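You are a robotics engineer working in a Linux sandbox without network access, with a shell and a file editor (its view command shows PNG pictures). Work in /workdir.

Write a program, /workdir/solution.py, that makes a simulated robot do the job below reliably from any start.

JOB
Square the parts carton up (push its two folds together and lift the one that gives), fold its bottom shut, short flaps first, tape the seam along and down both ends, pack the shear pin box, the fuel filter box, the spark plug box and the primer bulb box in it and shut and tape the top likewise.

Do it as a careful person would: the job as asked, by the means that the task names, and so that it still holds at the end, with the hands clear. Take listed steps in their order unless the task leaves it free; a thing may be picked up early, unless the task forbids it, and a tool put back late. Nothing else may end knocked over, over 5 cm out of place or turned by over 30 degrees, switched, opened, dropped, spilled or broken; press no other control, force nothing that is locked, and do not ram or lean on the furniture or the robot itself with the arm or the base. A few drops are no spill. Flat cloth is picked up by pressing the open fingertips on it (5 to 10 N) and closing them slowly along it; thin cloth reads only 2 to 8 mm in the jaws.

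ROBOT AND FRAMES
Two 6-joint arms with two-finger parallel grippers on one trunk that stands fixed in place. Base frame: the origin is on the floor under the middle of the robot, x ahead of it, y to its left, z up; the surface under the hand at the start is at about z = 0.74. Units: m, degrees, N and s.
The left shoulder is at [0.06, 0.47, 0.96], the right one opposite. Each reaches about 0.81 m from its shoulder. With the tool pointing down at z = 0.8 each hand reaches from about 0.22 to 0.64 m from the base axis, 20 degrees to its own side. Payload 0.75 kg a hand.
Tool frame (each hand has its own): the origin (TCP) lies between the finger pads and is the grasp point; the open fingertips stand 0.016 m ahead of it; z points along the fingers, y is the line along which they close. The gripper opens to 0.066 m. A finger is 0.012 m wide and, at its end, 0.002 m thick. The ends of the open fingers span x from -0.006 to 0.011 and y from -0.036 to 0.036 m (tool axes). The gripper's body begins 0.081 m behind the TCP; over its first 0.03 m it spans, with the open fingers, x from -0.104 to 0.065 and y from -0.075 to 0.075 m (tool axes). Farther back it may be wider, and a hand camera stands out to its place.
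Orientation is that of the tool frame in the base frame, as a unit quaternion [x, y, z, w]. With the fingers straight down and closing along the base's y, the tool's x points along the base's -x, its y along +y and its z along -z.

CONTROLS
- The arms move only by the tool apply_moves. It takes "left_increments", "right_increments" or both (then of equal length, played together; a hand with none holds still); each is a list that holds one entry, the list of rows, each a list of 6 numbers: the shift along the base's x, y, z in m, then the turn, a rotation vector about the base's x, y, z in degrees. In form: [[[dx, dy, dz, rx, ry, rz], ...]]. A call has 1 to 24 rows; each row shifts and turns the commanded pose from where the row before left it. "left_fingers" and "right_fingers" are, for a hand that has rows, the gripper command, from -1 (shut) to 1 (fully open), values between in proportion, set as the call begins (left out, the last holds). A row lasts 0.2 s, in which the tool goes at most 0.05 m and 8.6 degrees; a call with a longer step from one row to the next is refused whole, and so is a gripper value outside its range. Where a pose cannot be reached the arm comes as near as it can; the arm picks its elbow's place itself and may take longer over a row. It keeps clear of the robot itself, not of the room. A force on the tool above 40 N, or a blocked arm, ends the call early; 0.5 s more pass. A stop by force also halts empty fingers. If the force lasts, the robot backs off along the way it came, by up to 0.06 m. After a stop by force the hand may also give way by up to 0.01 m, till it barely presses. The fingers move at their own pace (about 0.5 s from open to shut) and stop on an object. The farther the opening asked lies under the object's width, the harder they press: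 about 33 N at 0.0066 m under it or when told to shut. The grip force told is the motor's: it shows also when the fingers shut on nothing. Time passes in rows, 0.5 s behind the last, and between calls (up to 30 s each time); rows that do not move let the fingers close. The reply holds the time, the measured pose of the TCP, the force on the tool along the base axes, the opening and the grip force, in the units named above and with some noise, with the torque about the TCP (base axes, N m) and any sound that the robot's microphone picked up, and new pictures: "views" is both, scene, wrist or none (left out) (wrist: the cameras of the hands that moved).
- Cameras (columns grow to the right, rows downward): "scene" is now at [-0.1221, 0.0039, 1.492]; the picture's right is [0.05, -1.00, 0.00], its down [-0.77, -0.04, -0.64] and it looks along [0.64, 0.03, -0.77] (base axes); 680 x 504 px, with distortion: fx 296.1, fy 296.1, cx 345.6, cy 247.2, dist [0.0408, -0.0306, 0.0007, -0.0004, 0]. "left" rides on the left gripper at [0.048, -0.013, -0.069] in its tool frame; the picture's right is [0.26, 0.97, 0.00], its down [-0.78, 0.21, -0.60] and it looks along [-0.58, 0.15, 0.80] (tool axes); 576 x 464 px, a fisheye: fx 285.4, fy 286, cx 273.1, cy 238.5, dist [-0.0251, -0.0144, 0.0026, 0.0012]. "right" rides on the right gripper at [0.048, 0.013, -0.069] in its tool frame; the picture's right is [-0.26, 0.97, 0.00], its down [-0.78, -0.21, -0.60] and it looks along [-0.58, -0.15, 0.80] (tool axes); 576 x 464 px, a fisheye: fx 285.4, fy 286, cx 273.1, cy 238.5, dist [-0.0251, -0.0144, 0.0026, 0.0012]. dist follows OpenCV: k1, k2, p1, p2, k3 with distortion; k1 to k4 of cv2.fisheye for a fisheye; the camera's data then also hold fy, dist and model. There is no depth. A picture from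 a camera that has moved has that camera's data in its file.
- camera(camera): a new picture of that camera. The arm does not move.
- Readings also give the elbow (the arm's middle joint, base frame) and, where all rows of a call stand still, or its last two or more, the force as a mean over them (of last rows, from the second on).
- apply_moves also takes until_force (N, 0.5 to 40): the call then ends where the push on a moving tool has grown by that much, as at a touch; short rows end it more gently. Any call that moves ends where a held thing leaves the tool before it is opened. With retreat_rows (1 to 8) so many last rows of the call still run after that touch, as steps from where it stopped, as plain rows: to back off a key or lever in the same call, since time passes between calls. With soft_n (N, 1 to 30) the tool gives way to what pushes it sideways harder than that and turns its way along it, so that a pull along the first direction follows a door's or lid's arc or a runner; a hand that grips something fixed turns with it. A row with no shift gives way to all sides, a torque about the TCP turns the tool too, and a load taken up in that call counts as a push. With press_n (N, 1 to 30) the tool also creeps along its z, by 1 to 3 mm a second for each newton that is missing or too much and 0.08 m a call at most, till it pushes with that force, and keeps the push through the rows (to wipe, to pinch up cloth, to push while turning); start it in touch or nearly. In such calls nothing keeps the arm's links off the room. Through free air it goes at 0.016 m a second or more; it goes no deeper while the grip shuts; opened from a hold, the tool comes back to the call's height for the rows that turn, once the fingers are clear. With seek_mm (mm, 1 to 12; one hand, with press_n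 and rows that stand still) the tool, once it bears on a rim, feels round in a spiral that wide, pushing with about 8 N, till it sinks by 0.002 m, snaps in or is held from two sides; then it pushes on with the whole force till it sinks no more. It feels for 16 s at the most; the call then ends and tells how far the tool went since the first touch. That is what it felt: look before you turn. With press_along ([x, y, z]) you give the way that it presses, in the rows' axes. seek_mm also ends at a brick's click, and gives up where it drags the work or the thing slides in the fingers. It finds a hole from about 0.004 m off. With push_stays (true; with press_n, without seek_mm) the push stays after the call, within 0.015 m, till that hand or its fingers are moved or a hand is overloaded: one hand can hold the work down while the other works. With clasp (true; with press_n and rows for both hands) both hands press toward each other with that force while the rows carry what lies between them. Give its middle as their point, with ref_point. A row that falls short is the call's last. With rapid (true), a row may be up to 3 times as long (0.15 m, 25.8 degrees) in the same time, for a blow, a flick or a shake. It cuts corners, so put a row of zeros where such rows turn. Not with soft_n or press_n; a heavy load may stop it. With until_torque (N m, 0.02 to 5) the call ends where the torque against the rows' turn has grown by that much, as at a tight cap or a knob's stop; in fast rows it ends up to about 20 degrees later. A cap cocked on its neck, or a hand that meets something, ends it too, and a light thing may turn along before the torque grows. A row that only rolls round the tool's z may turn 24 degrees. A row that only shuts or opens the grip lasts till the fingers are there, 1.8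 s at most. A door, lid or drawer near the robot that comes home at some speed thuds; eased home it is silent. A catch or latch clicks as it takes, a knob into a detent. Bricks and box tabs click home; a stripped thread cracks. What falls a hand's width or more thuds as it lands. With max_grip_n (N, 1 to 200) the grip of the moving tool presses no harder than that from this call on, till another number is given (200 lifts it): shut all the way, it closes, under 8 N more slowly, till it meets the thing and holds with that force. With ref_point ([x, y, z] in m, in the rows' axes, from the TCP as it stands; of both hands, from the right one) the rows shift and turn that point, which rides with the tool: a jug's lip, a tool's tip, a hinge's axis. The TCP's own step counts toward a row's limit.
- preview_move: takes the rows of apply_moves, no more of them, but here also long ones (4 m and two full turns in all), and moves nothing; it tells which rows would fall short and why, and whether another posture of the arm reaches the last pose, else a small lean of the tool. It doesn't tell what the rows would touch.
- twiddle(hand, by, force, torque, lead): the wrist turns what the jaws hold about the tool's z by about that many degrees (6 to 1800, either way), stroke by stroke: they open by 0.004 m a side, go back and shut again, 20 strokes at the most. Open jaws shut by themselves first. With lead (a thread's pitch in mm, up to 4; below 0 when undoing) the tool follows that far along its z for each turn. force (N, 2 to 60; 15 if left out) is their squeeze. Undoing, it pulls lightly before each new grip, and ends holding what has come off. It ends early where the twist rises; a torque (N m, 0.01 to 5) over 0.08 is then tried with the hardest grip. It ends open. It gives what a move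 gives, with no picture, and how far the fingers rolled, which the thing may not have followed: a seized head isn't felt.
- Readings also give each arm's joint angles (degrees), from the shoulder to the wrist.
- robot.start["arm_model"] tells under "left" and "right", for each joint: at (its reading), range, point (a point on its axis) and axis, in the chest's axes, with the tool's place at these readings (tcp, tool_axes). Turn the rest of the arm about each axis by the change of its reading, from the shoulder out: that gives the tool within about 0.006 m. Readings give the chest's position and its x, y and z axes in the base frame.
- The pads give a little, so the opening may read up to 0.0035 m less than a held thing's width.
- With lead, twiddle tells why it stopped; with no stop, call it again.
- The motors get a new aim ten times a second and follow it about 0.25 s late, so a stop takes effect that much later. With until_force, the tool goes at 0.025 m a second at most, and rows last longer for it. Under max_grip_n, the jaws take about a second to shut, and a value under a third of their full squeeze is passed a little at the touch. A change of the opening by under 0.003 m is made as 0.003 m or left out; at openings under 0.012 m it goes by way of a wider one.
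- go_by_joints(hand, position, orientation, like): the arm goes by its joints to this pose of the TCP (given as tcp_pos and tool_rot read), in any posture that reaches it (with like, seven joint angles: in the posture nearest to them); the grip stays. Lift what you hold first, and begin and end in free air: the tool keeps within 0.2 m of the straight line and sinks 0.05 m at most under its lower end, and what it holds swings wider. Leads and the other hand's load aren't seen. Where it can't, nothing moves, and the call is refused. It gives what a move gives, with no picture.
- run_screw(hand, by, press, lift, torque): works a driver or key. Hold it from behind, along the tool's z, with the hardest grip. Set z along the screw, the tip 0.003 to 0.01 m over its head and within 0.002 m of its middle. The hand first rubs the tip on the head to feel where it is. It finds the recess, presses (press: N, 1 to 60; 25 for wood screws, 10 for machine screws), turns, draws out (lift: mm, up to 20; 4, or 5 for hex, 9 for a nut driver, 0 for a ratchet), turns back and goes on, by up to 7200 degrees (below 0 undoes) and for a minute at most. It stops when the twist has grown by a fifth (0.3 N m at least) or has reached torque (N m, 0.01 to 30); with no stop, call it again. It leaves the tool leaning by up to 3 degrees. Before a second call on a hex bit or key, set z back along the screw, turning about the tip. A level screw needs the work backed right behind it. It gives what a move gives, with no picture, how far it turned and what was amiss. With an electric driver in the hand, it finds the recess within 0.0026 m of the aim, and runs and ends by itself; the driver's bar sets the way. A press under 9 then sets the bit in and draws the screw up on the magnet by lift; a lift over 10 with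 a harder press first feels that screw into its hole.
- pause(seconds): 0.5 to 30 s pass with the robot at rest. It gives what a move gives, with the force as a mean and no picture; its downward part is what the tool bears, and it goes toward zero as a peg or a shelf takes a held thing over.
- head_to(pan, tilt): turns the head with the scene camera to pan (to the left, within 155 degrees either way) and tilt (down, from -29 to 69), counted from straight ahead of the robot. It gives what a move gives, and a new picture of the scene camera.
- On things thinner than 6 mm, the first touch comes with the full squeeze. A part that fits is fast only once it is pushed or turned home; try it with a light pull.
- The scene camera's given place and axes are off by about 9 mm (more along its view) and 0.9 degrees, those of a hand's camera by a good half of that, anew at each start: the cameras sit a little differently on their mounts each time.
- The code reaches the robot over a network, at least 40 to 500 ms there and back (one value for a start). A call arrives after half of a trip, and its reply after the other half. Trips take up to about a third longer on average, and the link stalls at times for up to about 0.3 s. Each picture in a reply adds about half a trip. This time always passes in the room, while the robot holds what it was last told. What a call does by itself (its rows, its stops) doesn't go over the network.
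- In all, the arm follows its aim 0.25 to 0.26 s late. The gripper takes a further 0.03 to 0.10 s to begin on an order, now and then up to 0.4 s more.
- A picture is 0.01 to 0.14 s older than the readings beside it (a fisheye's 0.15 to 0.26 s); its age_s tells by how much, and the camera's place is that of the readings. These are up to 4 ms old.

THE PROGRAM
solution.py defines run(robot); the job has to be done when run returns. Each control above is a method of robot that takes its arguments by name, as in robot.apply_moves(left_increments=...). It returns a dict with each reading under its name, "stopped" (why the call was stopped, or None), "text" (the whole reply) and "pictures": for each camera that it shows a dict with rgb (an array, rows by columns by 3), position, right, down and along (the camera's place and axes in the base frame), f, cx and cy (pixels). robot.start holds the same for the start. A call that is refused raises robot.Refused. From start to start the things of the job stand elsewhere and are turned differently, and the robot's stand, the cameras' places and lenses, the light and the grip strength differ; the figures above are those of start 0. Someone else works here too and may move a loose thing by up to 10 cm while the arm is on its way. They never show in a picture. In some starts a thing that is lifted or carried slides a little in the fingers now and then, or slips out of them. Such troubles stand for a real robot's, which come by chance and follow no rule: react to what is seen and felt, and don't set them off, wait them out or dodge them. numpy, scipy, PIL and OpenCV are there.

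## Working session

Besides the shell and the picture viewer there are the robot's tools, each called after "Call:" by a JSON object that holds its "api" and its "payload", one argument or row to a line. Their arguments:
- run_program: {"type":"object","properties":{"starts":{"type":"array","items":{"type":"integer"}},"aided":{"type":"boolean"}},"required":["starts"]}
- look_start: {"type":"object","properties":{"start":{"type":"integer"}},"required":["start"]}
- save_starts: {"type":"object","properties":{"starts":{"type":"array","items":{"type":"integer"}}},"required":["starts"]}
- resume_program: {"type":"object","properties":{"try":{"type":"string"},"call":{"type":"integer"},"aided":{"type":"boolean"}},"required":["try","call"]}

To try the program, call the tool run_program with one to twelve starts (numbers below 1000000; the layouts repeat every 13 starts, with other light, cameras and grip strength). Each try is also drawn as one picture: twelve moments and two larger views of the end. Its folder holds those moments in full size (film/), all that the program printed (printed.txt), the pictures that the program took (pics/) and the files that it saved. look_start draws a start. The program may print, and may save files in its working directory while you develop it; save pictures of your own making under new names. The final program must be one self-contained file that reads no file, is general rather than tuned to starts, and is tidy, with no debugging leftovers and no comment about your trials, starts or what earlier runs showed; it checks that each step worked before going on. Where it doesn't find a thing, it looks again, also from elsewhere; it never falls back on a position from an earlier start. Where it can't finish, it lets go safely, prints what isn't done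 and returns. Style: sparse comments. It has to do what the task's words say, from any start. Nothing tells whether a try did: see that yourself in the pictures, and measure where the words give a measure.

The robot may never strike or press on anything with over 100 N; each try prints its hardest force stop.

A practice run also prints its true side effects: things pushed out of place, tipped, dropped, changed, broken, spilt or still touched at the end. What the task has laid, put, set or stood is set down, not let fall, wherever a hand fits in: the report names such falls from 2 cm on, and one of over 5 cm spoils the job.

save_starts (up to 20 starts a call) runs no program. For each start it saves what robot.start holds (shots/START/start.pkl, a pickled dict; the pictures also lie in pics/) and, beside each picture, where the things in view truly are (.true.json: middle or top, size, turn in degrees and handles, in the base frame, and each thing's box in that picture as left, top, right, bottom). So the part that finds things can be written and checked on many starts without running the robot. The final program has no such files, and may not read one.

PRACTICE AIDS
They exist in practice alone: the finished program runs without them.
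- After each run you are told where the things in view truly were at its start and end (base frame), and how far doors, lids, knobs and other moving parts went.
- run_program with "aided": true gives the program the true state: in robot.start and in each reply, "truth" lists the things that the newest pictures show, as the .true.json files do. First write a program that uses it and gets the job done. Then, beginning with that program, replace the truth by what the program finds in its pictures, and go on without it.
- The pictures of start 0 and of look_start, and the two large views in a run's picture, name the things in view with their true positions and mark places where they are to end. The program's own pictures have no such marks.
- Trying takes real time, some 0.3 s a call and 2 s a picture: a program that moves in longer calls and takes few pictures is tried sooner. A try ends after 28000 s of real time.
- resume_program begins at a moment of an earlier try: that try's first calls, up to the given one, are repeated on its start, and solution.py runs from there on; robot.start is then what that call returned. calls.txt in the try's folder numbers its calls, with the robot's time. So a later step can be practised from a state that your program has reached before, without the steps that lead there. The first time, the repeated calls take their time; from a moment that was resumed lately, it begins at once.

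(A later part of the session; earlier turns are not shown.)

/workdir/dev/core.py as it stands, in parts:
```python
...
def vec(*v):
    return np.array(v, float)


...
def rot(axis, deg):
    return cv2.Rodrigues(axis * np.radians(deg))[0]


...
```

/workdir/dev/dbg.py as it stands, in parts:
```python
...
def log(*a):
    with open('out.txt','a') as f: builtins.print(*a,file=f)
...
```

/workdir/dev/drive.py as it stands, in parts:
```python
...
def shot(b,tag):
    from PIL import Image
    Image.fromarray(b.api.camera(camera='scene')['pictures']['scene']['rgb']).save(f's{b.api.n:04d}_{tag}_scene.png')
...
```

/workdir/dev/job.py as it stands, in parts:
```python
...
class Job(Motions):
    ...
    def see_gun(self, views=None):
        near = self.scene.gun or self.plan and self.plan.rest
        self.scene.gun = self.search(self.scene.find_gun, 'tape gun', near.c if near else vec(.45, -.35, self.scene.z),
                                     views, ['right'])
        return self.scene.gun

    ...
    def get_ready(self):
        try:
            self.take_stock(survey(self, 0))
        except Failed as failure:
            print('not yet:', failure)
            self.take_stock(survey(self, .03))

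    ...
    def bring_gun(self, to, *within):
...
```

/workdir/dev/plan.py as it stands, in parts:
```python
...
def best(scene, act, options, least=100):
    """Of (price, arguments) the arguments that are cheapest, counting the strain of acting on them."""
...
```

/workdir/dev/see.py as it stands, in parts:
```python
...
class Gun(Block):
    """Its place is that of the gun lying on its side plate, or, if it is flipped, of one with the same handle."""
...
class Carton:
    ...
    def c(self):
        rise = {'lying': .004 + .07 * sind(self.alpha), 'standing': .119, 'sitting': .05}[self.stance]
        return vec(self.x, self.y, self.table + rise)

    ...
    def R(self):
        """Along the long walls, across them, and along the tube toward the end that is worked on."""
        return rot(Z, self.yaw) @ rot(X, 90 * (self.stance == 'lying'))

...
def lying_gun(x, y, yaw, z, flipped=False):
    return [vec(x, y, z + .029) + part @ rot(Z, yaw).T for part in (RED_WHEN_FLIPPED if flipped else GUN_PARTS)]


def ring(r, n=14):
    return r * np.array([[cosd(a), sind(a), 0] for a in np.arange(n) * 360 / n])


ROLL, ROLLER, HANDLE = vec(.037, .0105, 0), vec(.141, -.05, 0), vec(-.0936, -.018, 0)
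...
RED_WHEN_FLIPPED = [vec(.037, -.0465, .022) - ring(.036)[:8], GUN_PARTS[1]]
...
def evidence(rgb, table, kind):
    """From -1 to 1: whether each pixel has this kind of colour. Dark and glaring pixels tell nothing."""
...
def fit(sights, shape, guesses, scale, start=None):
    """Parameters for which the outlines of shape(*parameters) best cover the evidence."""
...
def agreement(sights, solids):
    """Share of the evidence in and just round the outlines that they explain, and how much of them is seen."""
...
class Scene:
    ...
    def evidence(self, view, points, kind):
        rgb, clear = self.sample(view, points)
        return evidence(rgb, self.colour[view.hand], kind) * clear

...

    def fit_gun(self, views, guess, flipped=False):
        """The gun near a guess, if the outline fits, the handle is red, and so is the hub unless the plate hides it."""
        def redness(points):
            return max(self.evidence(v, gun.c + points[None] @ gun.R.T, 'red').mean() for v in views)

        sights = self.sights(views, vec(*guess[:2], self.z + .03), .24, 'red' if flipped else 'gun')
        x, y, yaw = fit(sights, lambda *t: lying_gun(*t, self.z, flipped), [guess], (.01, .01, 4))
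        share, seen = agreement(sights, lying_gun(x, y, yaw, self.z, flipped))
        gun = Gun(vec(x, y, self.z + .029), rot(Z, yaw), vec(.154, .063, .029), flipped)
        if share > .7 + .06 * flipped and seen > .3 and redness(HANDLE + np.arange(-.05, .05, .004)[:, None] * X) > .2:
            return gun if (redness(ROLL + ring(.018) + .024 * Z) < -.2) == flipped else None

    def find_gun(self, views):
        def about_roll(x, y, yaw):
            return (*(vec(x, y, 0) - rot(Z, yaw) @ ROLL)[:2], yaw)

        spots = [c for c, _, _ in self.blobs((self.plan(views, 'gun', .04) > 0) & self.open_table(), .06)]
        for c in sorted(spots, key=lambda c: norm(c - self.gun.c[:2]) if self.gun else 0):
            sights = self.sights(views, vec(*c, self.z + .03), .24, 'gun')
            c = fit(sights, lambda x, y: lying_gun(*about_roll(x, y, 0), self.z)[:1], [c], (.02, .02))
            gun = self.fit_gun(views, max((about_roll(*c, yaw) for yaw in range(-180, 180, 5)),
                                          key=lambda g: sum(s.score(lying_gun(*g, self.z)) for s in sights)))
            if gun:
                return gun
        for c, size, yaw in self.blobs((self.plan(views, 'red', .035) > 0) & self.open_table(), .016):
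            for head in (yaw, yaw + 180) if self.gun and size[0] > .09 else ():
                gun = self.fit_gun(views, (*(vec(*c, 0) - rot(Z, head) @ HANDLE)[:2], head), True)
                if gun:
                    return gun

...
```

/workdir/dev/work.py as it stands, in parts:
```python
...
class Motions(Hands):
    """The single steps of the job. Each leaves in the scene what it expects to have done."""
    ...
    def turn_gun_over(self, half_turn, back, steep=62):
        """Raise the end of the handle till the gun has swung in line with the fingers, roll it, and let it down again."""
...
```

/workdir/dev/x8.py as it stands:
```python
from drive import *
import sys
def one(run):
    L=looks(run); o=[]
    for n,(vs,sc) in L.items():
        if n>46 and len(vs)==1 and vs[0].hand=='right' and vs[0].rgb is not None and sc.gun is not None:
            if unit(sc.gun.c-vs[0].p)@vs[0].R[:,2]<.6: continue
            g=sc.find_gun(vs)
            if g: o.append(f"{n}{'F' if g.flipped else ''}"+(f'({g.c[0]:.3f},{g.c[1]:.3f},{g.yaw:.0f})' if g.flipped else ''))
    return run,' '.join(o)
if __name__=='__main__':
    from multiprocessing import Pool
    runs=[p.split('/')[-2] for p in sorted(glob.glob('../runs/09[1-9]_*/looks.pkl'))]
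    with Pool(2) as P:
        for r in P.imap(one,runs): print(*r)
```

```bash
cd /workdir; cat dev/work.py
```

```text
from contextlib import suppress
from see import *

# ---------------------------------------------------------------- room for the arms

TIP, EDGE = vec(0, 0, .016), vec(-.006, 0, .016)
OPEN, HOVER, HOME = {h: 1 for h in HANDS}, .08, vec(29, -20, 111, 0, 79, 0)
PLATFORM = Block(vec(-.1, 0, .7), np.eye(3), vec(.284, .62, .136))
FINGERS = np.array([(0, s * y, z, r) for s in (-1, 1) for y, z, r in
                    ((.034, .011, .005), (.04, -.015, .013), (.044, -.048, .024))])
GRIPPER = np.array([(x, y, -.086, .014) for x in (-.016, .01) for y in (-.06, 0, .06)]
                   + [(.05, 0, -.08, .018), (-.09, 0, -.118, .034), (0, 0, -.14, .04), (0, 0, -.2, .045)])
GRIP, HANDLE_END = vec(-.058, -.018, 0), HANDLE - .044 * X
GUN = np.array([(*ROLL + p, .03) for p in ring(.026, 6)] + [(*ROLLER + w * Z, .018) for w in (-.012, .012)]
               + [(*HANDLE + u * X, .016) for u in (-.046, -.02, .006, .032)])


def placed(balls, p, R):
    return np.c_[p + balls[:, :3] @ R.T, balls[:, 3]]


def gaps(block, balls):
    return block.distance(balls[..., :3]) - balls[..., 3]


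def short_of(least, value):
    return np.maximum(1 - np.asarray(value) / least, 0)


def touch(point, R, tip=TIP, force=FREE[:3]):
    """The tool pose that has this spot of the fingers at a point and pushes with a force."""
    return point - R @ tip, R, wrench(force, R @ tip)


def solve(hand, first, *later):
    """Joint angles for a pose; the wrist is bent the other way round only if that suits the later poses far better."""
    def room(q):
        least = margin(q)
        for p, R, *_ in later:
            q = inverse(hand, p, R, q)
            least = min(least, margin(q))
        return least

    q = inverse(hand, *first[:2])
    if q is not None and later and min(room(wrap(other_wrist(q))), 25) > room(q) + 8:
        q = wrap(other_wrist(q))
    if margin(q) < 0:
        raise Failed(f'the {hand} hand does not reach {np.round(first[0], 3)}')
    return q


def opening(width):
    return min(width / .033 - 1, 1)


class Hands(Robot):
    """The arms in the scene, with what they hold."""
    scene = None

    def __init__(self, robot):
        super().__init__(robot)
        self.held, self.put_back = {h: GUN[:0] for h in HANDS}, {}

    def body(self, hand, q):
        p, R, _, at = chain(hand, q[:6])
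        forearm = np.c_[at[3] + np.outer((.2, .4, .6, .8), at[2] - at[3]), [.035] * 4]
        return np.r_[placed(np.r_[FINGERS, self.held[hand], GRIPPER], p, R), forearm]

    def both(self, pose, values, **extra):
        self.follow({h: [pose(h, v) for v in values] for h in HANDS}, **extra)

    def spot(self, hand, tip):
        p, R = self.pose(hand)
        return p + R @ tip

    def clearance(self, tracks):
        """The room between the arms at every stop of the tracks, and then that to each thing."""
        n = len(next(iter(tracks.values())))
        bodies = {h: np.array([self.body(h, q) for q in tracks[h]] if h in tracks else [self.body(h, self.arm[h].q)] * n)
                  for h in HANDS}
        left, right = bodies['left'][:, :, None], bodies['right'][:, None]
        room = [(norm(left[..., :3] - right[..., :3]) - left[..., 3] - right[..., 3]).min((1, 2))]
        return room + [gaps(block, bodies[h]).min(1) for h in tracks for block in [PLATFORM, *self.scene.solids()]]

    def crowding(self, tracks):
        return (short_of(.035, self.clearance(tracks)) ** 2).sum()

    def angles(self, hand, to):
        return solve(hand, to) if isinstance(to, tuple) else to

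    def go_home(self, *hands):
        self.travel({h: HOME for h in hands}, hold=0)

    def route(self, goal):
        """The tracks to these joint angles that keep best clear."""
        now, home = {h: self.arm[h].q for h in goal}, {h: HOME for h in goal}

        def raised(stop):
            return {h: q - vec(0, 14, 0, 0, 0, 0) for h, q in stop.items()}

        def tracks(stops):
            legs = [self.between(a, b) for a, b in zip([now] + stops, stops)]
            return {h: np.concatenate([leg[h] for leg in legs]) for h in goal}

        detours = [[], [raised(goal)], [raised(now), raised(goal)], [raised(now), home, raised(goal)]]
        return min((tracks(stops + [goal]) for stops in detours),
                   key=lambda t: self.crowding(t) + .01 * sum(map(len, t.values())))

    def travel(self, poses, **extra):
        """Through free air to poses or joint angles; an idle hand makes way."""
        goal = {h: self.angles(h, to) for h, to in poses.items()}
        idle = [h for h in HANDS if h not in goal and not self.arm[h].push.any() and not len(self.held[h])]
        if idle and self.clearance(self.route(goal))[0].min() < .05:
            self.play(self.route({h: HOME for h in idle}), hold=0)
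        tracks = self.route(goal)
        bends = np.array([np.r_[self.arm[h].q[4], track[:, 4]] for h, track in tracks.items()])
        straight = np.flatnonzero((np.abs(bends[bends.min(1) * bends.max(1) < 0, 1:]) < 16).any(0))
        if len(straight):  # only a move by joints takes a wrist through its straight position
            first, last = straight[0], min(straight[-1] + 1, bends.shape[1] - 2)
            if first:
                self.play({h: track[:first] for h, track in tracks.items()}, hold=0)
            for h, track in tracks.items():
                self.anchor(h, track[last])
            tracks = {h: track[last:] for h, track in tracks.items()}
        self.play(tracks, **extra)
        if any(self.joints(h)[4] * q[4] < -200 for h, q in goal.items()):
            raise Failed('a wrist is bent the wrong way')

    def viewpoint(self, hand, target, head, dip=50, far=.36):
        R = aim(head, 65 - dip)
        return target - far * aim(head, 90 - dip)[:, 2] - R @ vec(.048, 0, -.069), R

    def watch(self, target, hands=HANDS, dip=50, far=.36):
        """Pictures of a place, each hand looking from its own side."""
        poses = {}
        for h in hands:
            head = heading(target - shoulder(h))
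            for lower, back in product(range(dip, 20, -8), (far, far + .08, far + .16)):
                q = inverse(h, *self.viewpoint(h, target, head - 12 * SIDE[h], lower, back))
                if margin(q) > 8 and q[2] > 30:
                    poses[h] = q
                    break
        if not poses:
            return []
        self.travel(poses, fingers={h: 1 for h in poses})
        return self.look(*poses)

    def face(self, target, normal):
        """A picture of a wall, from as nearly in front of it as a hand can get."""
        options = []
        for h, aside, dip, far in product(HANDS, range(-80, 81, 10), range(20, 71, 10), (.18, .24)):
            q = inverse(h, *self.viewpoint(h, target, heading(-normal) + aside, dip, far))
            if margin(q) > 8 and q[2] > 30:
                room = min(gaps(block, self.body(h, q)).min() for block in [PLATFORM, *self.scene.solids()])
                options.append((min(cosd(aside) * cosd(dip), .75) + .002 * dip + .01 * (h == 'right') - (room < .03), h, q))
        _, h, q = max(options, key=lambda option: option[0])
        self.travel({other: q if other == h else HOME for other in HANDS}, fingers=OPEN)
        return self.look(h)


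# ---------------------------------------------------------------- motions

def gun_frame(head, pitch):
    """The gun on edge, pointing along a heading and pitched up from level."""
    return rot(Z, head) @ rot(Y, -pitch) @ frame(Y, X)


# slanting along the handle, the pads hold the gun against twisting
GUN_GRIP = aim(0, 40, 180)


class Motions(Hands):
    """The single steps of the job. Each leaves in the scene what it expects to have done."""

    def expect(self, holds, complaint):
        if not holds:
            raise Failed(complaint)

    def carton_is(self, **changes):
        self.scene.carton = replace(self.scene.carton, **changes)

    def holds_nothing(self, hand):
        self.held[hand], self.arm[hand].load = GUN[:0], Arm.load
        self.put_back.pop(hand, None)

    def pinch(self, *hands):
        self.play({h: [self.arm[h].q] for h in hands}, fingers={h: -1 for h in hands}, hold=4, max_grip_n=200)
        self.expect(all(.0008 < self.width(h) < .009 for h in hands), 'the fingers missed the flap')

    def let_go(self, *hands, to=.3):
        self.play({h: [self.arm[h].q] for h in hands}, fingers={h: to for h in hands}, hold=4, max_grip_n=200)

    def grasp(self, box, R):
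        return touch(box.c + (box.half[2] - .014) * Z, R)[:2]

    def box_below(self, h, name):
        return self.scene.boxes[name]

    def take_box(self, h, name, box, R):
        """Returns the box as it lies in the tool's frame."""
        self.scene.boxes[name] = box
        p = self.grasp(box, R)[0]
        self.travel({h: (p + HOVER * Z, R)}, fingers={h: 1}, hold=0)
        self.scene.handled = name
        self.move(h, p + .035 * Z)
        seen = self.box_below(h, name)
        self.expect(seen.near(box, .015, 15), f'the {name} has been moved')
        p, R = self.grasp(seen, seen.R @ box.R.T @ R)
        self.move(h, p + .025 * Z, R, grip=opening(2 * seen.half[1] + .02))
        self.settle(h)
        self.move(h, p, step=.008)
        self.settle(h)
        self.move(h, grip=-1, max_grip_n=12, hold=10)
        self.expect(abs(self.width(h) - 2 * seen.half[1]) < .008, f'the fingers missed the {name}')
        p, R = self.pose(h)
        inhand = Block((seen.c - p) @ R * (1, 0, 1), R.T @ seen.R, seen.half)
        self.held[h] = np.c_[inhand.c + (inhand.corners() - inhand.c) * .7, [.006] * 8]
        self.shift(h, .06 * Z, hold=0)
        return inhand

    def holding(self, inhand, box):
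        """The tool pose that brings a held box to this place."""
        R = box.R @ inhand.R.T
        return box.c - R @ inhand.c, R

    def put_box(self, h, name, inhand, box, above):
        p, R = self.holding(inhand, box)
        self.move(h, p + above * Z, R)
        self.settle(h)
        self.move(h, p + .002 * Z, step=.01)
        self.let_go(h, to=opening(self.width(h) + .014))
        self.holds_nothing(h)
        self.move(h, p + above * box.R[:, 2], hold=0)
        self.scene.boxes[name], self.scene.handled = box, None

    def slide(self, hands, x, y, yaw):
        """Drag the flat carton under the fingertips; it takes two hands to turn it."""
        flat = self.scene.carton
        twist, way = wrap(yaw - flat.yaw), vec(x - flat.x, y - flat.y, 0)
        across = rot(Z, 90 - twist / 2)[:, 0]
        radius = min(vec(.14, .09) / (np.abs(across @ rot(Z, flat.yaw))[:2] + 1e-6)) * (len(hands) - 1)

        def pose(h, t, up=0, force=0):
            point = vec(flat.x, flat.y, flat.table + .011 + up) + t * way + rot(Z, t * twist) @ across * radius * SIDE[h]
            drag = unit(way + np.cross(Z, across) * np.radians(twist) * radius * SIDE[h]) * (0 < t < 1)
            return touch(point, aim(heading(point - shoulder(h)), 25, 150), EDGE, force * (.45 * drag - Z))

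        self.travel({h: pose(h, 0, .06) for h in hands}, fingers={h: -1 for h in hands}, hold=0)
        self.follow({h: [pose(h, 0, .01)] for h in hands})
        self.settle(*hands)
        self.follow({h: [pose(h, t, 0, 7) for t in np.linspace(0, 1, 12)] for h in hands}, step=.012)
        self.follow({h: [pose(h, 1), pose(h, 1, .06)] for h in hands}, hold=0)
        self.carton_is(x=x, y=y, yaw=yaw)

    def square(self, above=.003, end=104):
        """Push the two folds together and lift the one that gives, with the left hand as a stop."""
        tube = self.scene.carton
        c, e, fold = vec(tube.x, tube.y, 0), tube.R[:, 0], .1 + .07 * cosd(tube.alpha)
        hinge = c + (.2 - fold) * e
        tilt, rise = {'left': 45, 'right': 30}, {'left': .002, 'right': above}
        level = {h: tube.table + .012 * sind(tilt[h]) for h in HANDS}

        def beside(h, gap, up, force=0, lean=0):
            point = c - SIDE[h] * (fold + gap) * e + (level[h] + up) * Z
            return touch(point, aim(heading(SIDE[h] * e), tilt[h] + lean), EDGE, -force * Z)

        def arc(angle, radius=.128):
            point = hinge + (tube.table + .004) * Z + radius * (cosd(angle) * e + sind(angle) * Z)
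            return touch(point, aim(heading(-e), tilt['right']), EDGE)

        self.travel({h: beside(h, .022, .07) for h in HANDS}, fingers=OPEN, hold=0)
        self.both(lambda h, up: beside(h, .022, up), [.008])
        self.settle(*HANDS)
        self.both(lambda h, force: beside(h, .022, -.002, force), [0, 5], step=.005, hold=3)
        level = {h: self.spot(h, EDGE)[2] for h in HANDS}
        if level['right'] < level['left'] - .0075:  # beyond the table's edge
            level['right'] = level['left'] - .003
        felt = np.mean([level[h] - .012 * sind(tilt[h]) for h in HANDS])
        self.scene.z = np.clip(felt, tube.table - .004, tube.table + .005)
        self.both(lambda h, up: beside(h, .014, rise[h] + up), [.004, 0])
        self.settle(*HANDS, within=.0008)
        self.both(lambda h, gap: beside(h, gap, rise[h]), [.004, -.011 if tube.alpha < 8 else 0], step=.005)
        angles = np.r_[max(tube.alpha - 15, 5):end:5, end]
        self.follow({'right': [arc(a) for a in angles[angles < 60]]}, step=.005, hold=0)
        self.expect(norm(self.pose('right')[0] - self.goal('right')[0]) < .032, 'the fold does not give')
        self.move('left', *beside('left', -.005, .005, 0, 9), hold=0)
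        self.follow({'right': [arc(a) for a in angles[angles >= 60]]}, step=.005, hold=15)
        for alpha in (end, 45):
            x, y = (hinge + (.07 * cosd(alpha) - .1) * e)[:2]
            self.carton_is(table=self.scene.z, x=x, y=y, alpha=alpha)
        self.follow({'right': [arc(a) for a in (92, 80, 68, 56, 44)] + [arc(36, .15), arc(36, .19), arc(48, .24)]},
                    step=.01, hold=0)
        self.follow({'left': [beside('left', .015, .012, 0, 9), beside('left', .04, .1)]}, hold=0)

    def stand(self, x, y, bend=40, slant=25):
        """Take the tube by the near flap of its upper wall and stand it on its far end."""
        tube, h = self.scene.carton, 'right'
        e, n = tube.R[:, 0], tube.R[:, 2]
        root = .048 * n + (.002 + .07 * sind(tube.alpha)) * Z + .07 * cosd(tube.alpha) * e

        def pose(t, up=0):
            Q, flap = rot(-e, 90 * t), rot(-e, 90 * t + bend * (1 - t))
            centre = vec(tube.x + t * (x - tube.x), tube.y + t * (y - tube.y),
                         tube.table + up + .119 * sind(90 * t) + (tube.c[2] - tube.table) * cosd(90 * t))
            z = -flap @ (n * cosd(slant) + e * sind(slant))
            return centre + Q @ root + .047 * flap @ n, frame(z, np.cross(z, flap @ Z))

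        p, R = pose(0, -.024)
        self.travel({h: (p + .04 * n + .08 * Z, R)}, fingers={h: 1}, hold=0)
        self.move(h, p + .04 * n)
        self.settle(h)
        self.move(h, p, step=.01)
        self.move(h, *pose(0), grip=-1, step=.005)
        self.pinch(h)
        self.follow({h: [pose(t, .003 + .024 * t * t) for t in np.linspace(.1, 1, 10)]}, step=.012, spin=4, hold=4)
< truncated lines 316-363 >
...come[h]) for h in HANDS}, fingers=OPEN, hold=0)
        self.both(lambda h, off: pose(h, 0, off), [.022, .014])
        self.settle(*HANDS)
        self.follow({h: [pose(h, t) for t in range(0, 121, 15)] + [astride(h)] for h in HANDS}, step=.008)
        self.settle(*HANDS, within=.002)
        with suppress(Stopped):  # a nip that barely touches counts as a lost hold
            self.let_go(*HANDS, to=opening(gap))
        self.play({h: [self.arm[h].q] for h in HANDS}, hold=22)  # the crease takes its set slowly
        self.let_go(*HANDS, to=1)
        self.both(pose, [120, 105, 90, 70], step=.008, hold=0)
        self.both(lambda h, up: pose(h, 70, 0, come[h] + up * Z), [.04], hold=0)
        self.carton_is(short=90)

    def turn_by_flap(self, x, y, yaw):
        """Lift the standing carton by a long flap and set it down elsewhere."""
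        start, h = self.scene.carton, 'right'
        first, last = wrap(vec(start.yaw, yaw) + 135, 180) - 135

        def pose(t, up):
            a, m, _ = rot(Z, first + t * (last - first)).T
            centre = start.top + t * vec(x - start.x, y - start.y, 0)
            return centre + .072 * m + (FLAP - .014 + up) * Z, aim(heading(-a), 40)

        self.travel({'left': HOME, h: pose(0, .06)}, fingers={h: .5}, hold=0)
        self.move(h, *pose(0, 0))
        self.settle(h)
        self.pinch(h)
        self.follow({h: [pose(t, .012) for t in np.linspace(0, 1, 13)]}, hold=0)
        self.move(h, *pose(1, 0), step=.006)
        self.let_go(h)
        self.move(h, *pose(1, .06), hold=0)
        self.carton_is(x=x, y=y, yaw=yaw)

    def on_lid(self, aside, force=0, up=0, back=.04):
        """The left hand's fingertips on the lid: on the seam one to each flap, else both beside the tape."""
        carton = self.scene.carton
        a, m, _ = carton.R.T
        return touch(carton.top - back * a + aside * m + (.006 + up) * Z, aim(heading(-m) + 35 * (aside == 0), 55), TIP, -force * Z)

    def fold_long(self):
        """Fold the long flaps down, each while the other hand steadies the carton; the left stays and holds both."""
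        carton = self.scene.carton
        a, m, _ = carton.R.T
        R = {'left': aim(heading(-m), 55), 'right': aim(heading(m), 45)}

        def pose(h, angle, radius, off=0, force=0):
            out = SIDE[h] * m
            along, face = cosd(angle) * Z - sind(angle) * out, cosd(angle) * out + sind(angle) * Z
            return touch(carton.top + .072 * out + radius * along + (.003 + off) * face, R[h], TIP, -force * face)

        def fold(h):
            return [pose(h, t, .048, 0, min(1.5 + t / 10, 4)) for t in range(0, 76, 15)] + [pose(h, 90, .048, .004, 11)]

        self.travel({h: pose(h, 0, .09, .11) for h in HANDS}, fingers=OPEN, hold=0)
        self.both(lambda h, radius: pose(h, 0, radius, .08), [.022])
        self.settle(*HANDS)
        self.both(lambda h, off: pose(h, 0, .03, off), [.025], step=.007, hold=0)
        self.follow({'left': [pose('left', 0, .032, 0, 3 * cosd(t)) for t in (90, 45, *range(15, 91, 15))],
                     'right': [pose('right', 0, .048, .012), *fold('right')]}, step=.007)
        self.follow({'left': [pose('left', 0, .04, .008), *fold('left')]}, step=.007)
        self.expect(all((self.spot(h, TIP) - carton.top) @ m * SIDE[h] < .04 for h in HANDS), 'a long flap jams')
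        self.carton_is(left=90, right=90)
        self.follow({'left': [self.on_lid(.024, 0, .01, 0), self.on_lid(.02, 0, .012), self.on_lid(0, 0, .012)]}, step=.008)
        self.settle('left', within=.002)
        self.move('left', *self.on_lid(0, 12), step=.006)
        self.follow({'right': [pose('right', 90, .048, .03), pose('right', 0, .1, .1)]}, hold=0)

    def gun_pose(self, roller, G, force=FREE[:3]):
        return touch(roller, G @ GUN_GRIP, (ROLLER - GRIP) @ GUN_GRIP, force)

    def gun_on_its_nose(self, gun, t, up):
        """The gun with its roller end on the table, from lying (0) to hanging (1) under the hand."""
        G = turn(t * turn_of(gun_frame(150, -105) @ gun.R.T)) @ gun.R
        roller = gun.c + gun.R @ GRIP + G @ (ROLLER - GRIP)
        nose = .0125 * norm(G[2, :2]) + .029 * abs(G[2, 2])
        return self.gun_pose(vec(*roller[:2], self.scene.z + nose + up), G)

    def holds_gun(self, grip=GRIP, R=GUN_GRIP, weight=4):
        self.held['right'] = placed(GUN, -grip @ R, R.T)
        self.arm['right'].load = weight, (.022 * X - grip) @ R

    def gun_is_there(self):
        return True

    def grip_gun(self, p, R):
        h = 'right'
        self.travel({h: (p + HOVER * Z, R)}, fingers={h: 1}, hold=0)
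        self.scene.handled = 'tape gun'
        self.move(h, p + .035 * Z)
        self.expect(self.gun_is_there(), 'the tape gun has been moved')
        self.settle(h)
        self.move(h, p, step=.01)
        self.move(h, grip=-1, hold=4, max_grip_n=200)
        self.expect(.016 < self.width(h) < .032, 'the fingers missed the tape gun')

    def release_gun(self, gun):
        h = 'right'
        self.let_go(h, to=1)
        self.holds_nothing(h)
        self.shift(h, .07 * Z, hold=0)
        self.scene.gun, self.scene.handled = gun, None

    def drag_gun(self, to, R):
        """Slide the gun over the table by the end of its handle."""
        gun = self.scene.gun
        self.grip_gun(gun.c + gun.R @ HANDLE_END, gun.R @ R)
        self.holds_gun(HANDLE_END, R, 0)
        self.move('right', to.c + to.R @ HANDLE_END, to.R @ R, step=.012, spin=3)
        self.settle('right', within=.004)
        self.release_gun(to)

    def turn_gun_over(self, half_turn, back, steep=62):
        """Raise the end of the handle till the gun has swung in line with the fingers, roll it, and let it down again."""
        gun = self.scene.gun

        def pose(slope, roll, up=0):
            end = HANDLE_END + .29 * vec(1 - cosd(slope), 0, sind(slope)) - back * min(slope / 40, 1) * X
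            t = slope / steep
            return gun.c + gun.R @ end + (up - .016 * t) * Z, gun.R @ aim(0, 10 + t * (80 - steep), roll)

        slopes = np.linspace(0, steep, 7)
        self.grip_gun(*pose(0, 0))
        self.follow({'right': [pose(slope, 0) for slope in slopes]}, hold=0)
        self.follow({'right': [pose(steep, roll, .045) for roll in np.linspace(0, half_turn, 4)]}, hold=0)
        self.follow({'right': [pose(slope, half_turn) for slope in slopes[::-1]]}, step=.012)
        self.release_gun(replace(gun, flipped=not gun.flipped))

    def take_gun(self):
        gun, h = self.scene.gun, 'right'
        self.grip_gun(*self.gun_on_its_nose(gun, 0, 0)[:2])
        self.holds_gun(weight=2)
        self.follow({h: [self.gun_on_its_nose(gun, t, .002) for t in np.linspace(0, 1, 16)]}, hold=0)
        self.holds_gun()
        self.move(h, *self.gun_on_its_nose(gun, 1, .1))
        self.expect(self.width(h) > .016, 'the tape gun has left the hand')

    def lay_gun(self, gun):
        h = 'right'
        self.travel({h: self.gun_on_its_nose(gun, 1, .1)}, hold=0)
        self.move(h, *self.gun_on_its_nose(gun, 1, .014))
        self.holds_gun(weight=2)
        self.follow({h: [self.gun_on_its_nose(gun, t, .008 * min(4 * t, 1)) for t in np.linspace(1, 0, 16)]}, hold=0)
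        self.arm[h].load = Arm.load
        self.move(h, *self.gun_on_its_nose(gun, 0, 0))
        self.release_gun(gun)

    def tape(self, low=-150, start=-.046, depth=-.064, cut=-.052):
        """Roll the tape up the far wall, along the seam and down the near wall, feeling for each face, and cut it.

        Returns whether it went from wall to wall in one piece."""
        carton, h, r = self.scene.carton, 'right', .0125
        a, top, end = carton.R[:, 0], carton.top + .002 * Z, LONG + r
        lid = twist = 0

        def roller():
            return rot(Z, -twist) @ (ROLLER - GRIP) @ GUN_GRIP

        def pose(s, z, pitch, along=0, up=0):
            return touch(top + s * a + (z + lid) * Z, gun_frame(heading(-a), pitch) @ GUN_GRIP, roller(), along * a + up * Z)

        def where():
            return ((self.spot(h, roller()) - top) @ carton.R)[::2]

        def roll(*stops):
            """Returns where the roller has got to, along the seam and in height."""
            self.follow({h: [pose(*stop) for stop in stops]}, step=.006, spin=3)
            self.expect(self.width(h) > .016, 'the tape gun has left the hand')
            return where()

        def along_lid(s, pitch, drag=-2):
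            got, height = roll((s, r, pitch, drag, -8))
            self.expect(abs(got - s) < .016 and abs(height - r) < .02, 'the roller is caught')
            return height - r

        def meet_wall(s, z, pitch, way):
            """Inward till the roller bears firmly. On the way the gun may twist by 9 degrees, which pries the jaws open."""
            nonlocal twist
            heard, lowest, met, firm, free = self.listen(), np.inf, None, 0, 8
            while free and firm < 2:
                got, height = roll((s, z, pitch, 2.5 * way))
                if height - lowest > .005 or (s - got) * way > .011:
                    break
                more = np.clip((self.width(h) - shut - .0002) / .00016, abs(twist), 9) - abs(twist)
                twist += way * more
                lost, lowest = abs(where()[0] - got), min(lowest, height)
                if not met and (more and free < 8 or heard('rip') and way < 0):
                    met = s, got
                elif met:
                    firm = 0 if more else firm + 1
                free -= not met
                s += way * (.004 * (firm < 2) - lost)
            return s, *(met or (s, got))

        self.move('left', *self.on_lid(0, 15))
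        self.travel({h: pose(end + .02, .02, -100)}, hold=0)
        self.move(h, *pose(end + .014, start, -100))
        self.settle(h)
        shut = self.width(h)
        s, touching, got = meet_wall(end, start, -100, -1)
        roll((s, start + .004, -100, -3, 1.5), (s, -.03, -100, -3, 1.5))
        on_the_way = self.listen()
        roll((s, 0, -100, -3, 1.5))
        twist = 0
        roll((touching, .004, -100, -3, 1.5))
        for landing in np.clip(got - .021, .08, .096) - vec(0, .009):
            lid = 0
            roll((landing + .004, .024, -100, -2, 1), (landing, .022, -100))
            for _ in range(2):
                lid = along_lid(landing, -100, -1)
            heard = self.listen()
            roll((landing - .018, r, -100, -2, -8))
            if self.width(h) < shut + .0005:  # else the roller has slid back over the edge
                break
            roll((landing - .004, .024, -100))
        for drag in (-2, 0):
            lid = along_lid(.035, -90, drag)
        self.expect(heard('rip'), 'the tape does not take')
        self.follow({'left': [self.on_lid(0), self.on_lid(0, 0, .015), self.on_lid(.048, 0, .015),
                              self.on_lid(.048), self.on_lid(.048, 18)]}, step=.008)
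        for s in (-.02, -.075):
            lid = along_lid(s, -90)
        roll((-.078, r, -110, 0, -7), (-.078, r - .003, low, 0, -8))
        for s in -end - vec(.005, .013, .021):
            height = roll((s, r - .003, low, -1, -8), (s, -.01, low))[1]
            if height < lid:
                break
        edge, lid = lid, lid - np.clip(height - lid + .007, 0, .008)
        s = meet_wall(s + .006, -.01, low, 1)[0]
        whole = not on_the_way('snap')
        self.expect(roll((s, -.02, low, 3, -1), (s + .002, -.032, low, 3, -1))[1] < edge - .018, 'the roller is caught')
        roll((s + .004, depth, low, 3, -1))
        heard = self.listen()
        for pitch in range(low, -107, 6):
            if not heard('snap'):
                roll((s + .002, cut, pitch, 3))
        twist = 0
        roll((s - .016, -.042, -125), (s - .04, -.042, -120), (s - .04, .04, -115))
        return whole

    def leave_lid(self):
        self.follow({'left': [self.on_lid(.048, 0, .06), self.on_lid(.14, 0, .12)]}, hold=0)

    def clasp(self, x, y, yaw, flip=False, skew=0):
        """Carry the carton between the fingertips of both hands, or turn it over on the way.

        Skew hands reach farther: they leave out that share of the carton's turn and touch with one finger each."""
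        start, half = self.scene.carton, WIDE
        tip = EDGE + .033 * np.sign(skew * start.yaw) * Y

        def pose(h, t, force=0, up=0, gap=0, lean=0):
            turned, angle = start.yaw + t * wrap(yaw - start.yaw), 180 * t * flip
            Q = rot(Z, turned)
            T, out = Q @ rot(Y, -angle), SIDE[h] * Q[:, 1]
            height = .104 * sind(angle) + max(.118 * cosd(angle), -.05 * cosd(angle)) if flip else start.c[2] - start.table + .005
            centre = vec(start.x + t * (x - start.x), start.y + t * (y - start.y), start.table + height + up)
            R = T @ aim(-90 * SIDE[h], 90 + 14 * t, 180) if flip else aim(turned * (1 - skew) - 90 * SIDE[h], 80)
            return touch(centre + .01 * T[:, 2] + (half + gap) * out, rot(np.cross(out, Z), lean) @ R, tip, -force * out)

        self.travel({h: solve(h, pose(h, 0, 0, .12, .085, 35), *(pose(h, t / 6) for t in range(7))) for h in HANDS},
                    fingers=OPEN, hold=0)
        self.follow({h: [pose(h, 0, 0, .01, .08, 30), pose(h, 0, 0, 0, .012)] for h in HANDS})
        self.settle(*HANDS)
        self.both(lambda h, force: pose(h, 0, force), [0, 11], step=.006)
        half = norm(self.spot('left', tip) - self.spot('right', tip)) / 2
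        self.expect(abs(half - WIDE) < .015, 'the hands missed the carton')
        self.both(lambda h, t: pose(h, t, 11, .018 if flip else .012), np.linspace(0, 1, 33 if flip else 4),
                  step=.02 if flip else .01, hold=0)
        self.both(lambda h, t: pose(h, t, 11, 0, 0, 6 * flip), [1], step=.005)
        self.follow({h: [pose(h, 1, 0, 0, .003, 6 * flip), pose(h, 1, 0, .01, .08, 30), pose(h, 1, 0, .14, .085, 35)]
                     for h in HANDS}, step=.015, hold=0)
        self.carton_is(x=x, y=y, yaw=yaw)
        if flip:
            self.carton_is(stance='sitting', short=0, left=0, right=0)

    def splay(self, end=105):
        """Bend the long flaps outward, out of the hands' way."""
        carton = self.scene.carton
        m = carton.R[:, 1]

        def pose(h, angle, radius=.05, off=0):
            out = SIDE[h] * m
            along, face = cosd(angle) * Z + sind(angle) * out, sind(angle) * Z - cosd(angle) * out
            R = aim(heading(-out), 10, 90)
            return touch(carton.top + .072 * out + radius * along + (.003 + off) * face, R,
                         TIP - .034 * np.sign(R[:, 1] @ out) * Y)

        self.travel({h: pose(h, 0, .11, .015) for h in HANDS}, fingers=OPEN, hold=0)
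        self.both(lambda h, off: pose(h, 0, .05, off), [.012])
        self.settle(*HANDS)
        self.both(pose, [*range(0, 91, 15), end], step=.008, hold=3)
        self.both(pose, [90, 70, 55], step=.008, hold=0)
        self.both(lambda h, off: pose(h, 55, .09, off), [.07], hold=0)
        self.carton_is(left=-50, right=-50)
```

```bash
cd /workdir/dev; cat > /tmp/e.py <<'EOF'
s=open('see.py').read()
old=s[s.index("        if share > .7 + .06 * flipped"):s.index("    def find_gun(self")]
new='''        handle, hub = redness(HANDLE + np.arange(-.05, .05, .004)[:, None] * X), redness(ROLL + ring(.018) + .024 * Z)
        side_shows = hub < -.2 and redness(RED_WHEN_FLIPPED[0].mean(0) + ring(.008)) > .2 if flipped else hub > -.2
        return gun if share > .7 and seen > .3 and handle > .2 and side_shows else None

'''
s=s.replace(old,new)
s=s.replace('if the outline fits, the handle is red, and so is the hub unless the plate hides it."""','if the outline fits and it is red where it should be; the plate hides most of a hub."""')
open('see.py','w').write(s)
EOF
python3 /tmp/e.py; time PYTHONPATH=.:$PYTHONPATH python3 x8.py 2>&1 | grep F
```

```text
099_start1003 48 52 63 67 81F(0.534,-0.654,-50) 85F(0.535,-0.649,-53) 99 103 116F(0.538,-0.665,-49) 120F(0.418,-0.551,121) 133 137 153F(0.539,-0.676,-48)
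real	0m25.986s
user	0m47.976s
sys	0m3.382s
```

```bash
cd /workdir/dev; cat > /tmp/e.py <<'EOF'
s=open('see.py').read()
a=s.index("    def fit_gun(self"); b=s.index("    def find_gun(self")
s=s[:a]+'''    def redness(self, views, gun, points):
        return max(self.evidence(v, gun.c + points[None] @ gun.R.T, 'red').mean() for v in views)

    def fit_gun(self, views, guess, flipped=False):
        """The gun near a guess, if the outline fits, the handle is red, and so is the hub unless the plate hides it."""
        sights = self.sights(views, vec(*guess[:2], self.z + .03), .24, 'red' if flipped else 'gun')
        x, y, yaw = fit(sights, lambda *t: lying_gun(*t, self.z, flipped), [guess], (.01, .01, 4))
        share, seen = agreement(sights, lying_gun(x, y, yaw, self.z, flipped))
        gun = Gun(vec(x, y, self.z + .029), rot(Z, yaw), vec(.154, .063, .029), flipped)
        handle = self.redness(views, gun, HANDLE + np.arange(-.05, .05, .004)[:, None] * X)
        hub = self.redness(views, gun, ROLL + ring(.018) + .024 * Z)
        return gun if share > .7 and seen > .3 and handle > .2 and (hub < -.2) == flipped else None

'''+s[b:]
s=s.replace('''head), True)
                if gun:''','''head), True)
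                if gun and self.redness(views, gun, RED_WHEN_FLIPPED[0].mean(0) + ring(.008)) > .2:''')
open('see.py','w').write(s)
EOF
python3 /tmp/e.py; time PYTHONPATH=.:$PYTHONPATH python3 x8.py 2>&1 | grep F
cat > x6.py <<'EOF'
from drive import *
import drive
def go(b,S):
    b.get_ready(); P=b.plan
    b.bring_gun(P.rest,.018,6); ways=[(back,(roll,back)) for roll in (-180,180) for back in (0,.05,.1,.15)]
    w=best(b.scene,Motions.turn_gun_over,ways); log('way',w); b.turn_gun_over(*(w or ways[0][1]))
    b.scene.gun=replace(b.scene.gun,flipped=False)
    g=b.see_gun(); log('seen',g.c.round(3),round(g.yaw),g.flipped); shot(b,'flipped')
    b.bring_gun(P.rest,.018,6); g=b.scene.gun; log('end',b.api.n,g.c.round(3),round(g.yaw),g.flipped); shot(b,'end')
    b.bring_gun(b.gun_place,.028,14)
EOF
cat ../solution.py; cat cfg.json
```

```text
099_start1003 48 52 63 67 81F(0.534,-0.654,-50) 85F(0.535,-0.649,-53) 99 103 116F(0.538,-0.665,-49) 120F(0.418,-0.551,121) 133 137 153F(0.539,-0.676,-48)
import sys; sys.path.insert(0,'/workdir/dev')
from drive import run
{"pre":"import x6; x6.go(b,S)","stop":0}
real	0m28.080s
user	0m50.431s
sys	0m3.:00s
```

Call:
{"api": "run_program", "payload": {
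  "starts": [19,22,27],
  "aided": true
}}

```text
start 19: the program ran to its end; ended at 306 s after 178 calls; force stops 0; side effects: none; picture: runs/100_start19/film.png
truly, at the start (base frame, m): parts carton middle [0.427, 0.18, 0.742], turned -54.0 degrees; shear pin box middle [0.59, -0.153, 0.752], turned 38.0 degrees; parts carton inside top [0.393, 0.155, 0.813], turned -54.0 degrees; fuel filter box middle [0.319, 0.352, 0.758], turned 62.0 degrees; spark plug box middle [0.252, 0.276, 0.753], turned -26.0 degrees; primer bulb box middle [0.637, -0.067, 0.756], turned 137.0 degrees; parts carton left wall middle [0.409, 0.204, 0.748], turned to 2.0 degrees (shut 90.0, open 0.0); parts carton left top flap middle [0.474, 0.251, 0.748], turned to 0.0 degrees (shut 90.0, open 0.0); leaflet middle [0.611, 0.35, 0.873], turned -58.0 degrees; parts carton left bottom flap middle [0.344, 0.158, 0.748], turned to 0.0 degrees (shut 90.0, open 0.0); parts carton front top flap middle [0.495, 0.229, 0.742], turned to 0.0 degrees (shut 90.0, open 0.0); parts carton front bottom flap middle [0.359, 0.131, 0.742], turned to 0.0 degrees (shut 90.0, open 0.0)
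truly, at the end (base frame, m): shear pin box middle [0.59, -0.153, 0.752], turned 38.0 degrees; parts carton inside top [0.393, 0.155, 0.813], turned -54.0 degrees; fuel filter box middle [0.319, 0.352, 0.758], turned 62.0 degrees; spark plug box middle [0.252, 0.276, 0.753], turned -26.0 degrees; primer bulb box middle [0.637, -0.067, 0.756], turned 137.0 degrees; leaflet middle [0.611, 0.35, 0.873], turned -58.0 degrees; parts carton left top flap middle [0.474, 0.251, 0.748], turned to 0.0 degrees (shut 90.0, open 0.0); parts carton left wall middle [0.409, 0.204, 0.748], turned to 2.0 degrees (shut 90.0, open 0.0); parts carton front top flap middle [0.495, 0.229, 0.742], turned to 0.0 degrees (shut 90.0, open 0.0); parts carton left bottom flap middle [0.344, 0.158, 0.748], turned to 0.0 degrees (shut 90.0, open 0.0); parts carton front bottom flap middle [0.359, 0.131, 0.742], turned to 0.0 degrees (shut 90.0, open 0.0); parts carton back top flap middle [0.577, 0.115, 0.751], turned to 0.0 degrees (shut 90.0, open 0.0); parts carton back wall middle [0.508, 0.066, 0.751], turned to 178.0 degrees (shut 90.0, open 0.0); parts carton back bottom flap middle [0.44, 0.017, 0.751], turned to 0.0 degrees (shut 90.0, open 0.0); parts carton right top flap middle [0.591, 0.088, 0.744], turned to -0.0 degrees (shut 90.0, open 0.0); parts carton right wall middle [0.526, 0.042, 0.744], turned to 2.0 degrees (shut 90.0, open 0.0)
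truly, parts that move: parts carton left wall turns from 90 (shut) to 0 (open) degrees: 2 at the start, 2 to 2 on the way, 2 at the end; parts carton left top flap turns from 90 (shut) to 0 (open) degrees: 0 at the start, 0 to 0 on the way, 0 at the end; parts carton left bottom flap turns from 90 (shut) to 0 (open) degrees: 0 at the start, 0 to 0 on the way, 0 at the end; parts carton front top flap turns from 90 (shut) to 0 (open) degrees: 0 at the start, 0 to 0 on the way, 0 at the end; parts carton front bottom flap turns from 90 (shut) to 0 (open) degrees: 0 at the start, 0 to 0 on the way, 0 at the end; parts carton back bottom flap turns from 90 (shut) to 0 (open) degrees: 0 at the start, 0 to 0 on the way, 0 at the end; parts carton back wall turns from 90 (shut) to 0 (open) degrees: 178 at the start, 178 to 178 on the way, 178 at the end; parts carton right bottom flap turns from 90 (shut) to 0 (open) degrees: -0 at the start, -0 to -0 on the way, -0 at the end

start 22: the program ran to its end; ended at 256 s after 119 calls; force stops 0; side effects: none; picture: runs/100_start22/film.png
truly, at the start (base frame, m): parts carton middle [0.353, 0.027, 0.742], turned -90.0 degrees; shear pin box middle [0.427, -0.303, 0.752], turned 16.0 degrees; parts carton inside top [0.311, 0.027, 0.813], turned -90.0 degrees; fuel filter box middle [0.4, 0.253, 0.758], turned 55.0 degrees; spark plug box middle [0.258, 0.228, 0.753], turned -7.0 degrees; primer bulb box middle [0.287, -0.301, 0.756], turned 102.0 degrees; parts carton back wall middle [0.352, -0.113, 0.751], turned to 178.0 degrees (shut 90.0, open 0.0); parts carton back top flap middle [0.436, -0.113, 0.751], turned to 0.0 degrees (shut 90.0, open 0.0); parts carton back bottom flap middle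 [0.268, -0.112, 0.751], turned to 0.0 degrees (shut 90.0, open 0.0); parts carton front top flap middle [0.436, 0.027, 0.742], turned to 0.0 degrees (shut 90.0, open 0.0); parts carton left wall middle [0.353, 0.057, 0.748], turned to 2.0 degrees (shut 90.0, open 0.0); parts carton left top flap middle [0.433, 0.057, 0.748], turned to 0.0 degrees (shut 90.0, open 0.0); parts carton front bottom flap middle [0.269, 0.028, 0.742], turned to 0.0 degrees (shut 90.0, open 0.0); parts carton left bottom flap middle [0.273, 0.058, 0.748], turned to 0.0 degrees (shut 90.0, open 0.0); red tape gun middle [0.494, -0.417, 0.769], turned 2.0 degrees; leaflet middle [0.644, 0.036, 0.873], turned -103.0 degrees
truly, at the end (base frame, m): shear pin box middle [0.429, -0.302, 0.752], turned 16.0 degrees; parts carton inside top [0.311, 0.027, 0.813], turned -90.0 degrees; fuel filter box middle [0.4, 0.253, 0.758], turned 55.0 degrees; spark plug box middle [0.258, 0.228, 0.753], turned -7.0 degrees; primer bulb box middle [0.287, -0.301, 0.756], turned 102.0 degrees; red tape gun middle [0.497, -0.417, 0.769], turned 1.0 degrees; parts carton right wall middle [0.352, -0.143, 0.744], turned to 2.0 degrees (shut 90.0, open 0.0); parts carton left top flap middle [0.433, 0.057, 0.748], turned to 0.0 degrees (shut 90.0, open 0.0); parts carton left wall middle [0.353, 0.057, 0.748], turned to 2.0 degrees (shut 90.0, open 0.0); parts carton right bottom flap middle [0.272, -0.142, 0.744], turned to -0.0 degrees (shut 90.0, open 0.0); parts carton right top flap middle [0.432, -0.143, 0.744], turned to -0.0 degrees (shut 90.0, open 0.0); parts carton back wall middle [0.352, -0.113, 0.751], turned to 178.0 degrees (shut 90.0, open 0.0); parts carton left bottom flap middle [0.273,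 0.058, 0.748], turned to 0.0 degrees (shut 90.0, open 0.0); parts carton back bottom flap middle [0.268, -0.112, 0.751], turned to 0.0 degrees (shut 90.0, open 0.0); parts carton front top flap middle [0.436, 0.027, 0.742], turned to 0.0 degrees (shut 90.0, open 0.0); parts carton back top flap middle [0.436, -0.113, 0.751], turned to 0.0 degrees (shut 90.0, open 0.0)
truly, parts that move: parts carton back wall turns from 90 (shut) to 0 (open) degrees: 178 at the start, 178 to 178 on the way, 178 at the end; parts carton back top flap turns from 90 (shut) to 0 (open) degrees: 0 at the start, 0 to 0 on the way, 0 at the end; parts carton back bottom flap turns from 90 (shut) to 0 (open) degrees: 0 at the start, 0 to 0 on the way, 0 at the end; parts carton front top flap turns from 90 (shut) to 0 (open) degrees: 0 at the start, 0 to 0 on the way, 0 at the end; parts carton left wall turns from 90 (shut) to 0 (open) degrees: 2 at the start, 2 to 2 on the way, 2 at the end; parts carton left top flap turns from 90 (shut) to 0 (open) degrees: 0 at the start, 0 to 0 on the way, 0 at the end; parts carton front bottom flap turns from 90 (shut) to 0 (open) degrees: 0 at the start, 0 to 0 on the way, 0 at the end; parts carton left bottom flap turns from 90 (shut) to 0 (open) degrees: 0 at the start, 0 to 0 on the way, 0 at the end

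start 27: the program ran to its end; ended at 261 s after 120 calls; force stops 0; side effects: none; picture: runs/100_start27/film.png
truly, at the start (base frame, m): parts carton middle [0.418, 0.024, 0.742], turned -88.0 degrees; shear pin box middle [0.346, -0.28, 0.752], turned 173.0 degrees; parts carton inside top [0.376, 0.022, 0.813], turned -88.0 degrees; fuel filter box middle [0.414, 0.189, 0.758], turned -82.0 degrees; spark plug box middle [0.344, 0.232, 0.753], turned -99.0 degrees; primer bulb box middle [0.454, -0.253, 0.756], turned -66.0 degrees; parts carton back bottom flap middle [0.339, -0.119, 0.751], turned to 0.0 degrees (shut 90.0, open 0.0); parts carton left bottom flap middle [0.337, 0.051, 0.748], turned to 0.0 degrees (shut 90.0, open 0.0); parts carton left wall middle [0.417, 0.054, 0.748], turned to 2.0 degrees (shut 90.0, open 0.0); parts carton back wall middle [0.423, -0.116, 0.751], turned to 178.0 degrees (shut 90.0, open 0.0); parts carton front bottom flap middle [0.335, 0.021, 0.742], turned to 0.0 degrees (shut 90.0, open 0.0); parts carton left top flap middle [0.497, 0.057, 0.748], turned to 0.0 degrees (shut 90.0, open 0.0); parts carton front top flap middle [0.502, 0.027, 0.742], turned to 0.0 degrees (shut 90.0, open 0.0); parts carton back top flap middle [0.507, -0.113, 0.751], turned to 0.0 degrees (shut 90.0, open 0.0)
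truly, at the end (base frame, m): shear pin box middle [0.346, -0.28, 0.752], turned 173.0 degrees; parts carton inside top [0.376, 0.022, 0.813], turned -88.0 degrees; fuel filter box middle [0.414, 0.189, 0.758], turned -82.0 degrees; spark plug box middle [0.344, 0.232, 0.753], turned -99.0 degrees; primer bulb box middle [0.454, -0.253, 0.756], turned -66.0 degrees; red tape gun middle [0.518, -0.455, 0.769], turned 19.0 degrees; parts carton left wall middle [0.417, 0.054, 0.748], turned to 2.0 degrees (shut 90.0, open 0.0); parts carton left bottom flap middle [0.337, 0.051, 0.748], turned to 0.0 degrees (shut 90.0, open 0.0); parts carton left top flap middle [0.497, 0.057, 0.748], turned to 0.0 degrees (shut 90.0, open 0.0); parts carton right bottom flap middle [0.344, -0.149, 0.744], turned to -0.0 degrees (shut 90.0, open 0.0); parts carton right wall middle [0.424, -0.146, 0.744], turned to 2.0 degrees (shut 90.0, open 0.0); parts carton front bottom flap middle [0.335, 0.021, 0.742], turned to 0.0 degrees (shut 90.0, open 0.0); parts carton back bottom flap middle [0.339, -0.119, 0.751], turned to 0.0 degrees (shut 90.0, open 0.0); parts carton front top flap middle [0.502, 0.027, 0.742], turned to 0.0 degrees (shut 90.0, open 0.0)
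truly, parts that move: parts carton back bottom flap turns from 90 (shut) to 0 (open) degrees: 0 at the start, 0 to 0 on the way, 0 at the end; parts carton left bottom flap turns from 90 (shut) to 0 (open) degrees: 0 at the start, 0 to 0 on the way, 0 at the end; parts carton left wall turns from 90 (shut) to 0 (open) degrees: 2 at the start, 2 to 2 on the way, 2 at the end; parts carton back wall turns from 90 (shut) to 0 (open) degrees: 178 at the start, 178 to 178 on the way, 178 at the end; parts carton front bottom flap turns from 90 (shut) to 0 (open) degrees: 0 at the start, 0 to 0 on the way, 0 at the end; parts carton left top flap turns from 90 (shut) to 0 (open) degrees: 0 at the start, 0 to 0 on the way, 0 at the end; parts carton front top flap turns from 90 (shut) to 0 (open) degrees: 0 at the start, 0 to 0 on the way, 0 at the end; parts carton back top flap turns from 90 (shut) to 0 (open) degrees: 0 at the start, 0 to 0 on the way, 0 at the end
```

```bash
cd /workdir; for s in 19 22 27; do echo == $s; cat runs/100_start$s/out.txt | cut -c1-200 | tail -12; done; ls runs/098_start1001 runs/098_start1001/film; cat runs/098_start100[12456]/printed.txt
```

```text
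== 19
   > [60] not yet: the tape gun has been moved
   > [73] not yet: it does not come out right
way (-180, 0.1)
seen [ 0.697 -0.233  0.769] -7 True
   > [131] not yet: it does not come out right
end 146 [ 0.688 -0.235  0.769] -9 False
   > [165] not yet: it does not come out right
== 22
way (-180, 0)
seen [ 0.496 -0.42   0.77 ] -33 True
end 100 [ 0.499 -0.421  0.77 ] -33 False
== 27
way (-180, 0)
seen [ 0.532 -0.449  0.768] -26 True
end 103 [ 0.537 -0.458  0.768] -28 False
runs/098_start1001:
calls.txt
film
film.png
pics
printed.txt
solution.py

runs/098_start1001/film:
00_0s.png
01_35s.png
02_112s.png
03_157s.png
04_252s.png
05_351s.png
06_536s.png
07_748s.png
08_923s.png
09_1079s.png
10_1331s.png
11_1528s.png
not yet: the fuel filter box has been moved
not yet: it does not come out right
the carton is packed, shut and taped
the carton is packed, shut and taped
not yet: it does not come out right
not yet: it does not come out right
not yet: it does not come out right
not yet: it does not come out right
not yet: the spark plug box has been moved
the carton is packed, shut and taped
not yet: it does not come out right
not yet: it does not come out right
not yet: stopped in row 3 (left hand): the held thing left the tool; the commanded pose is now the measured one
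the carton is packed, shut and taped
not yet: it does not come out right
the carton is packed, shut and taped
```

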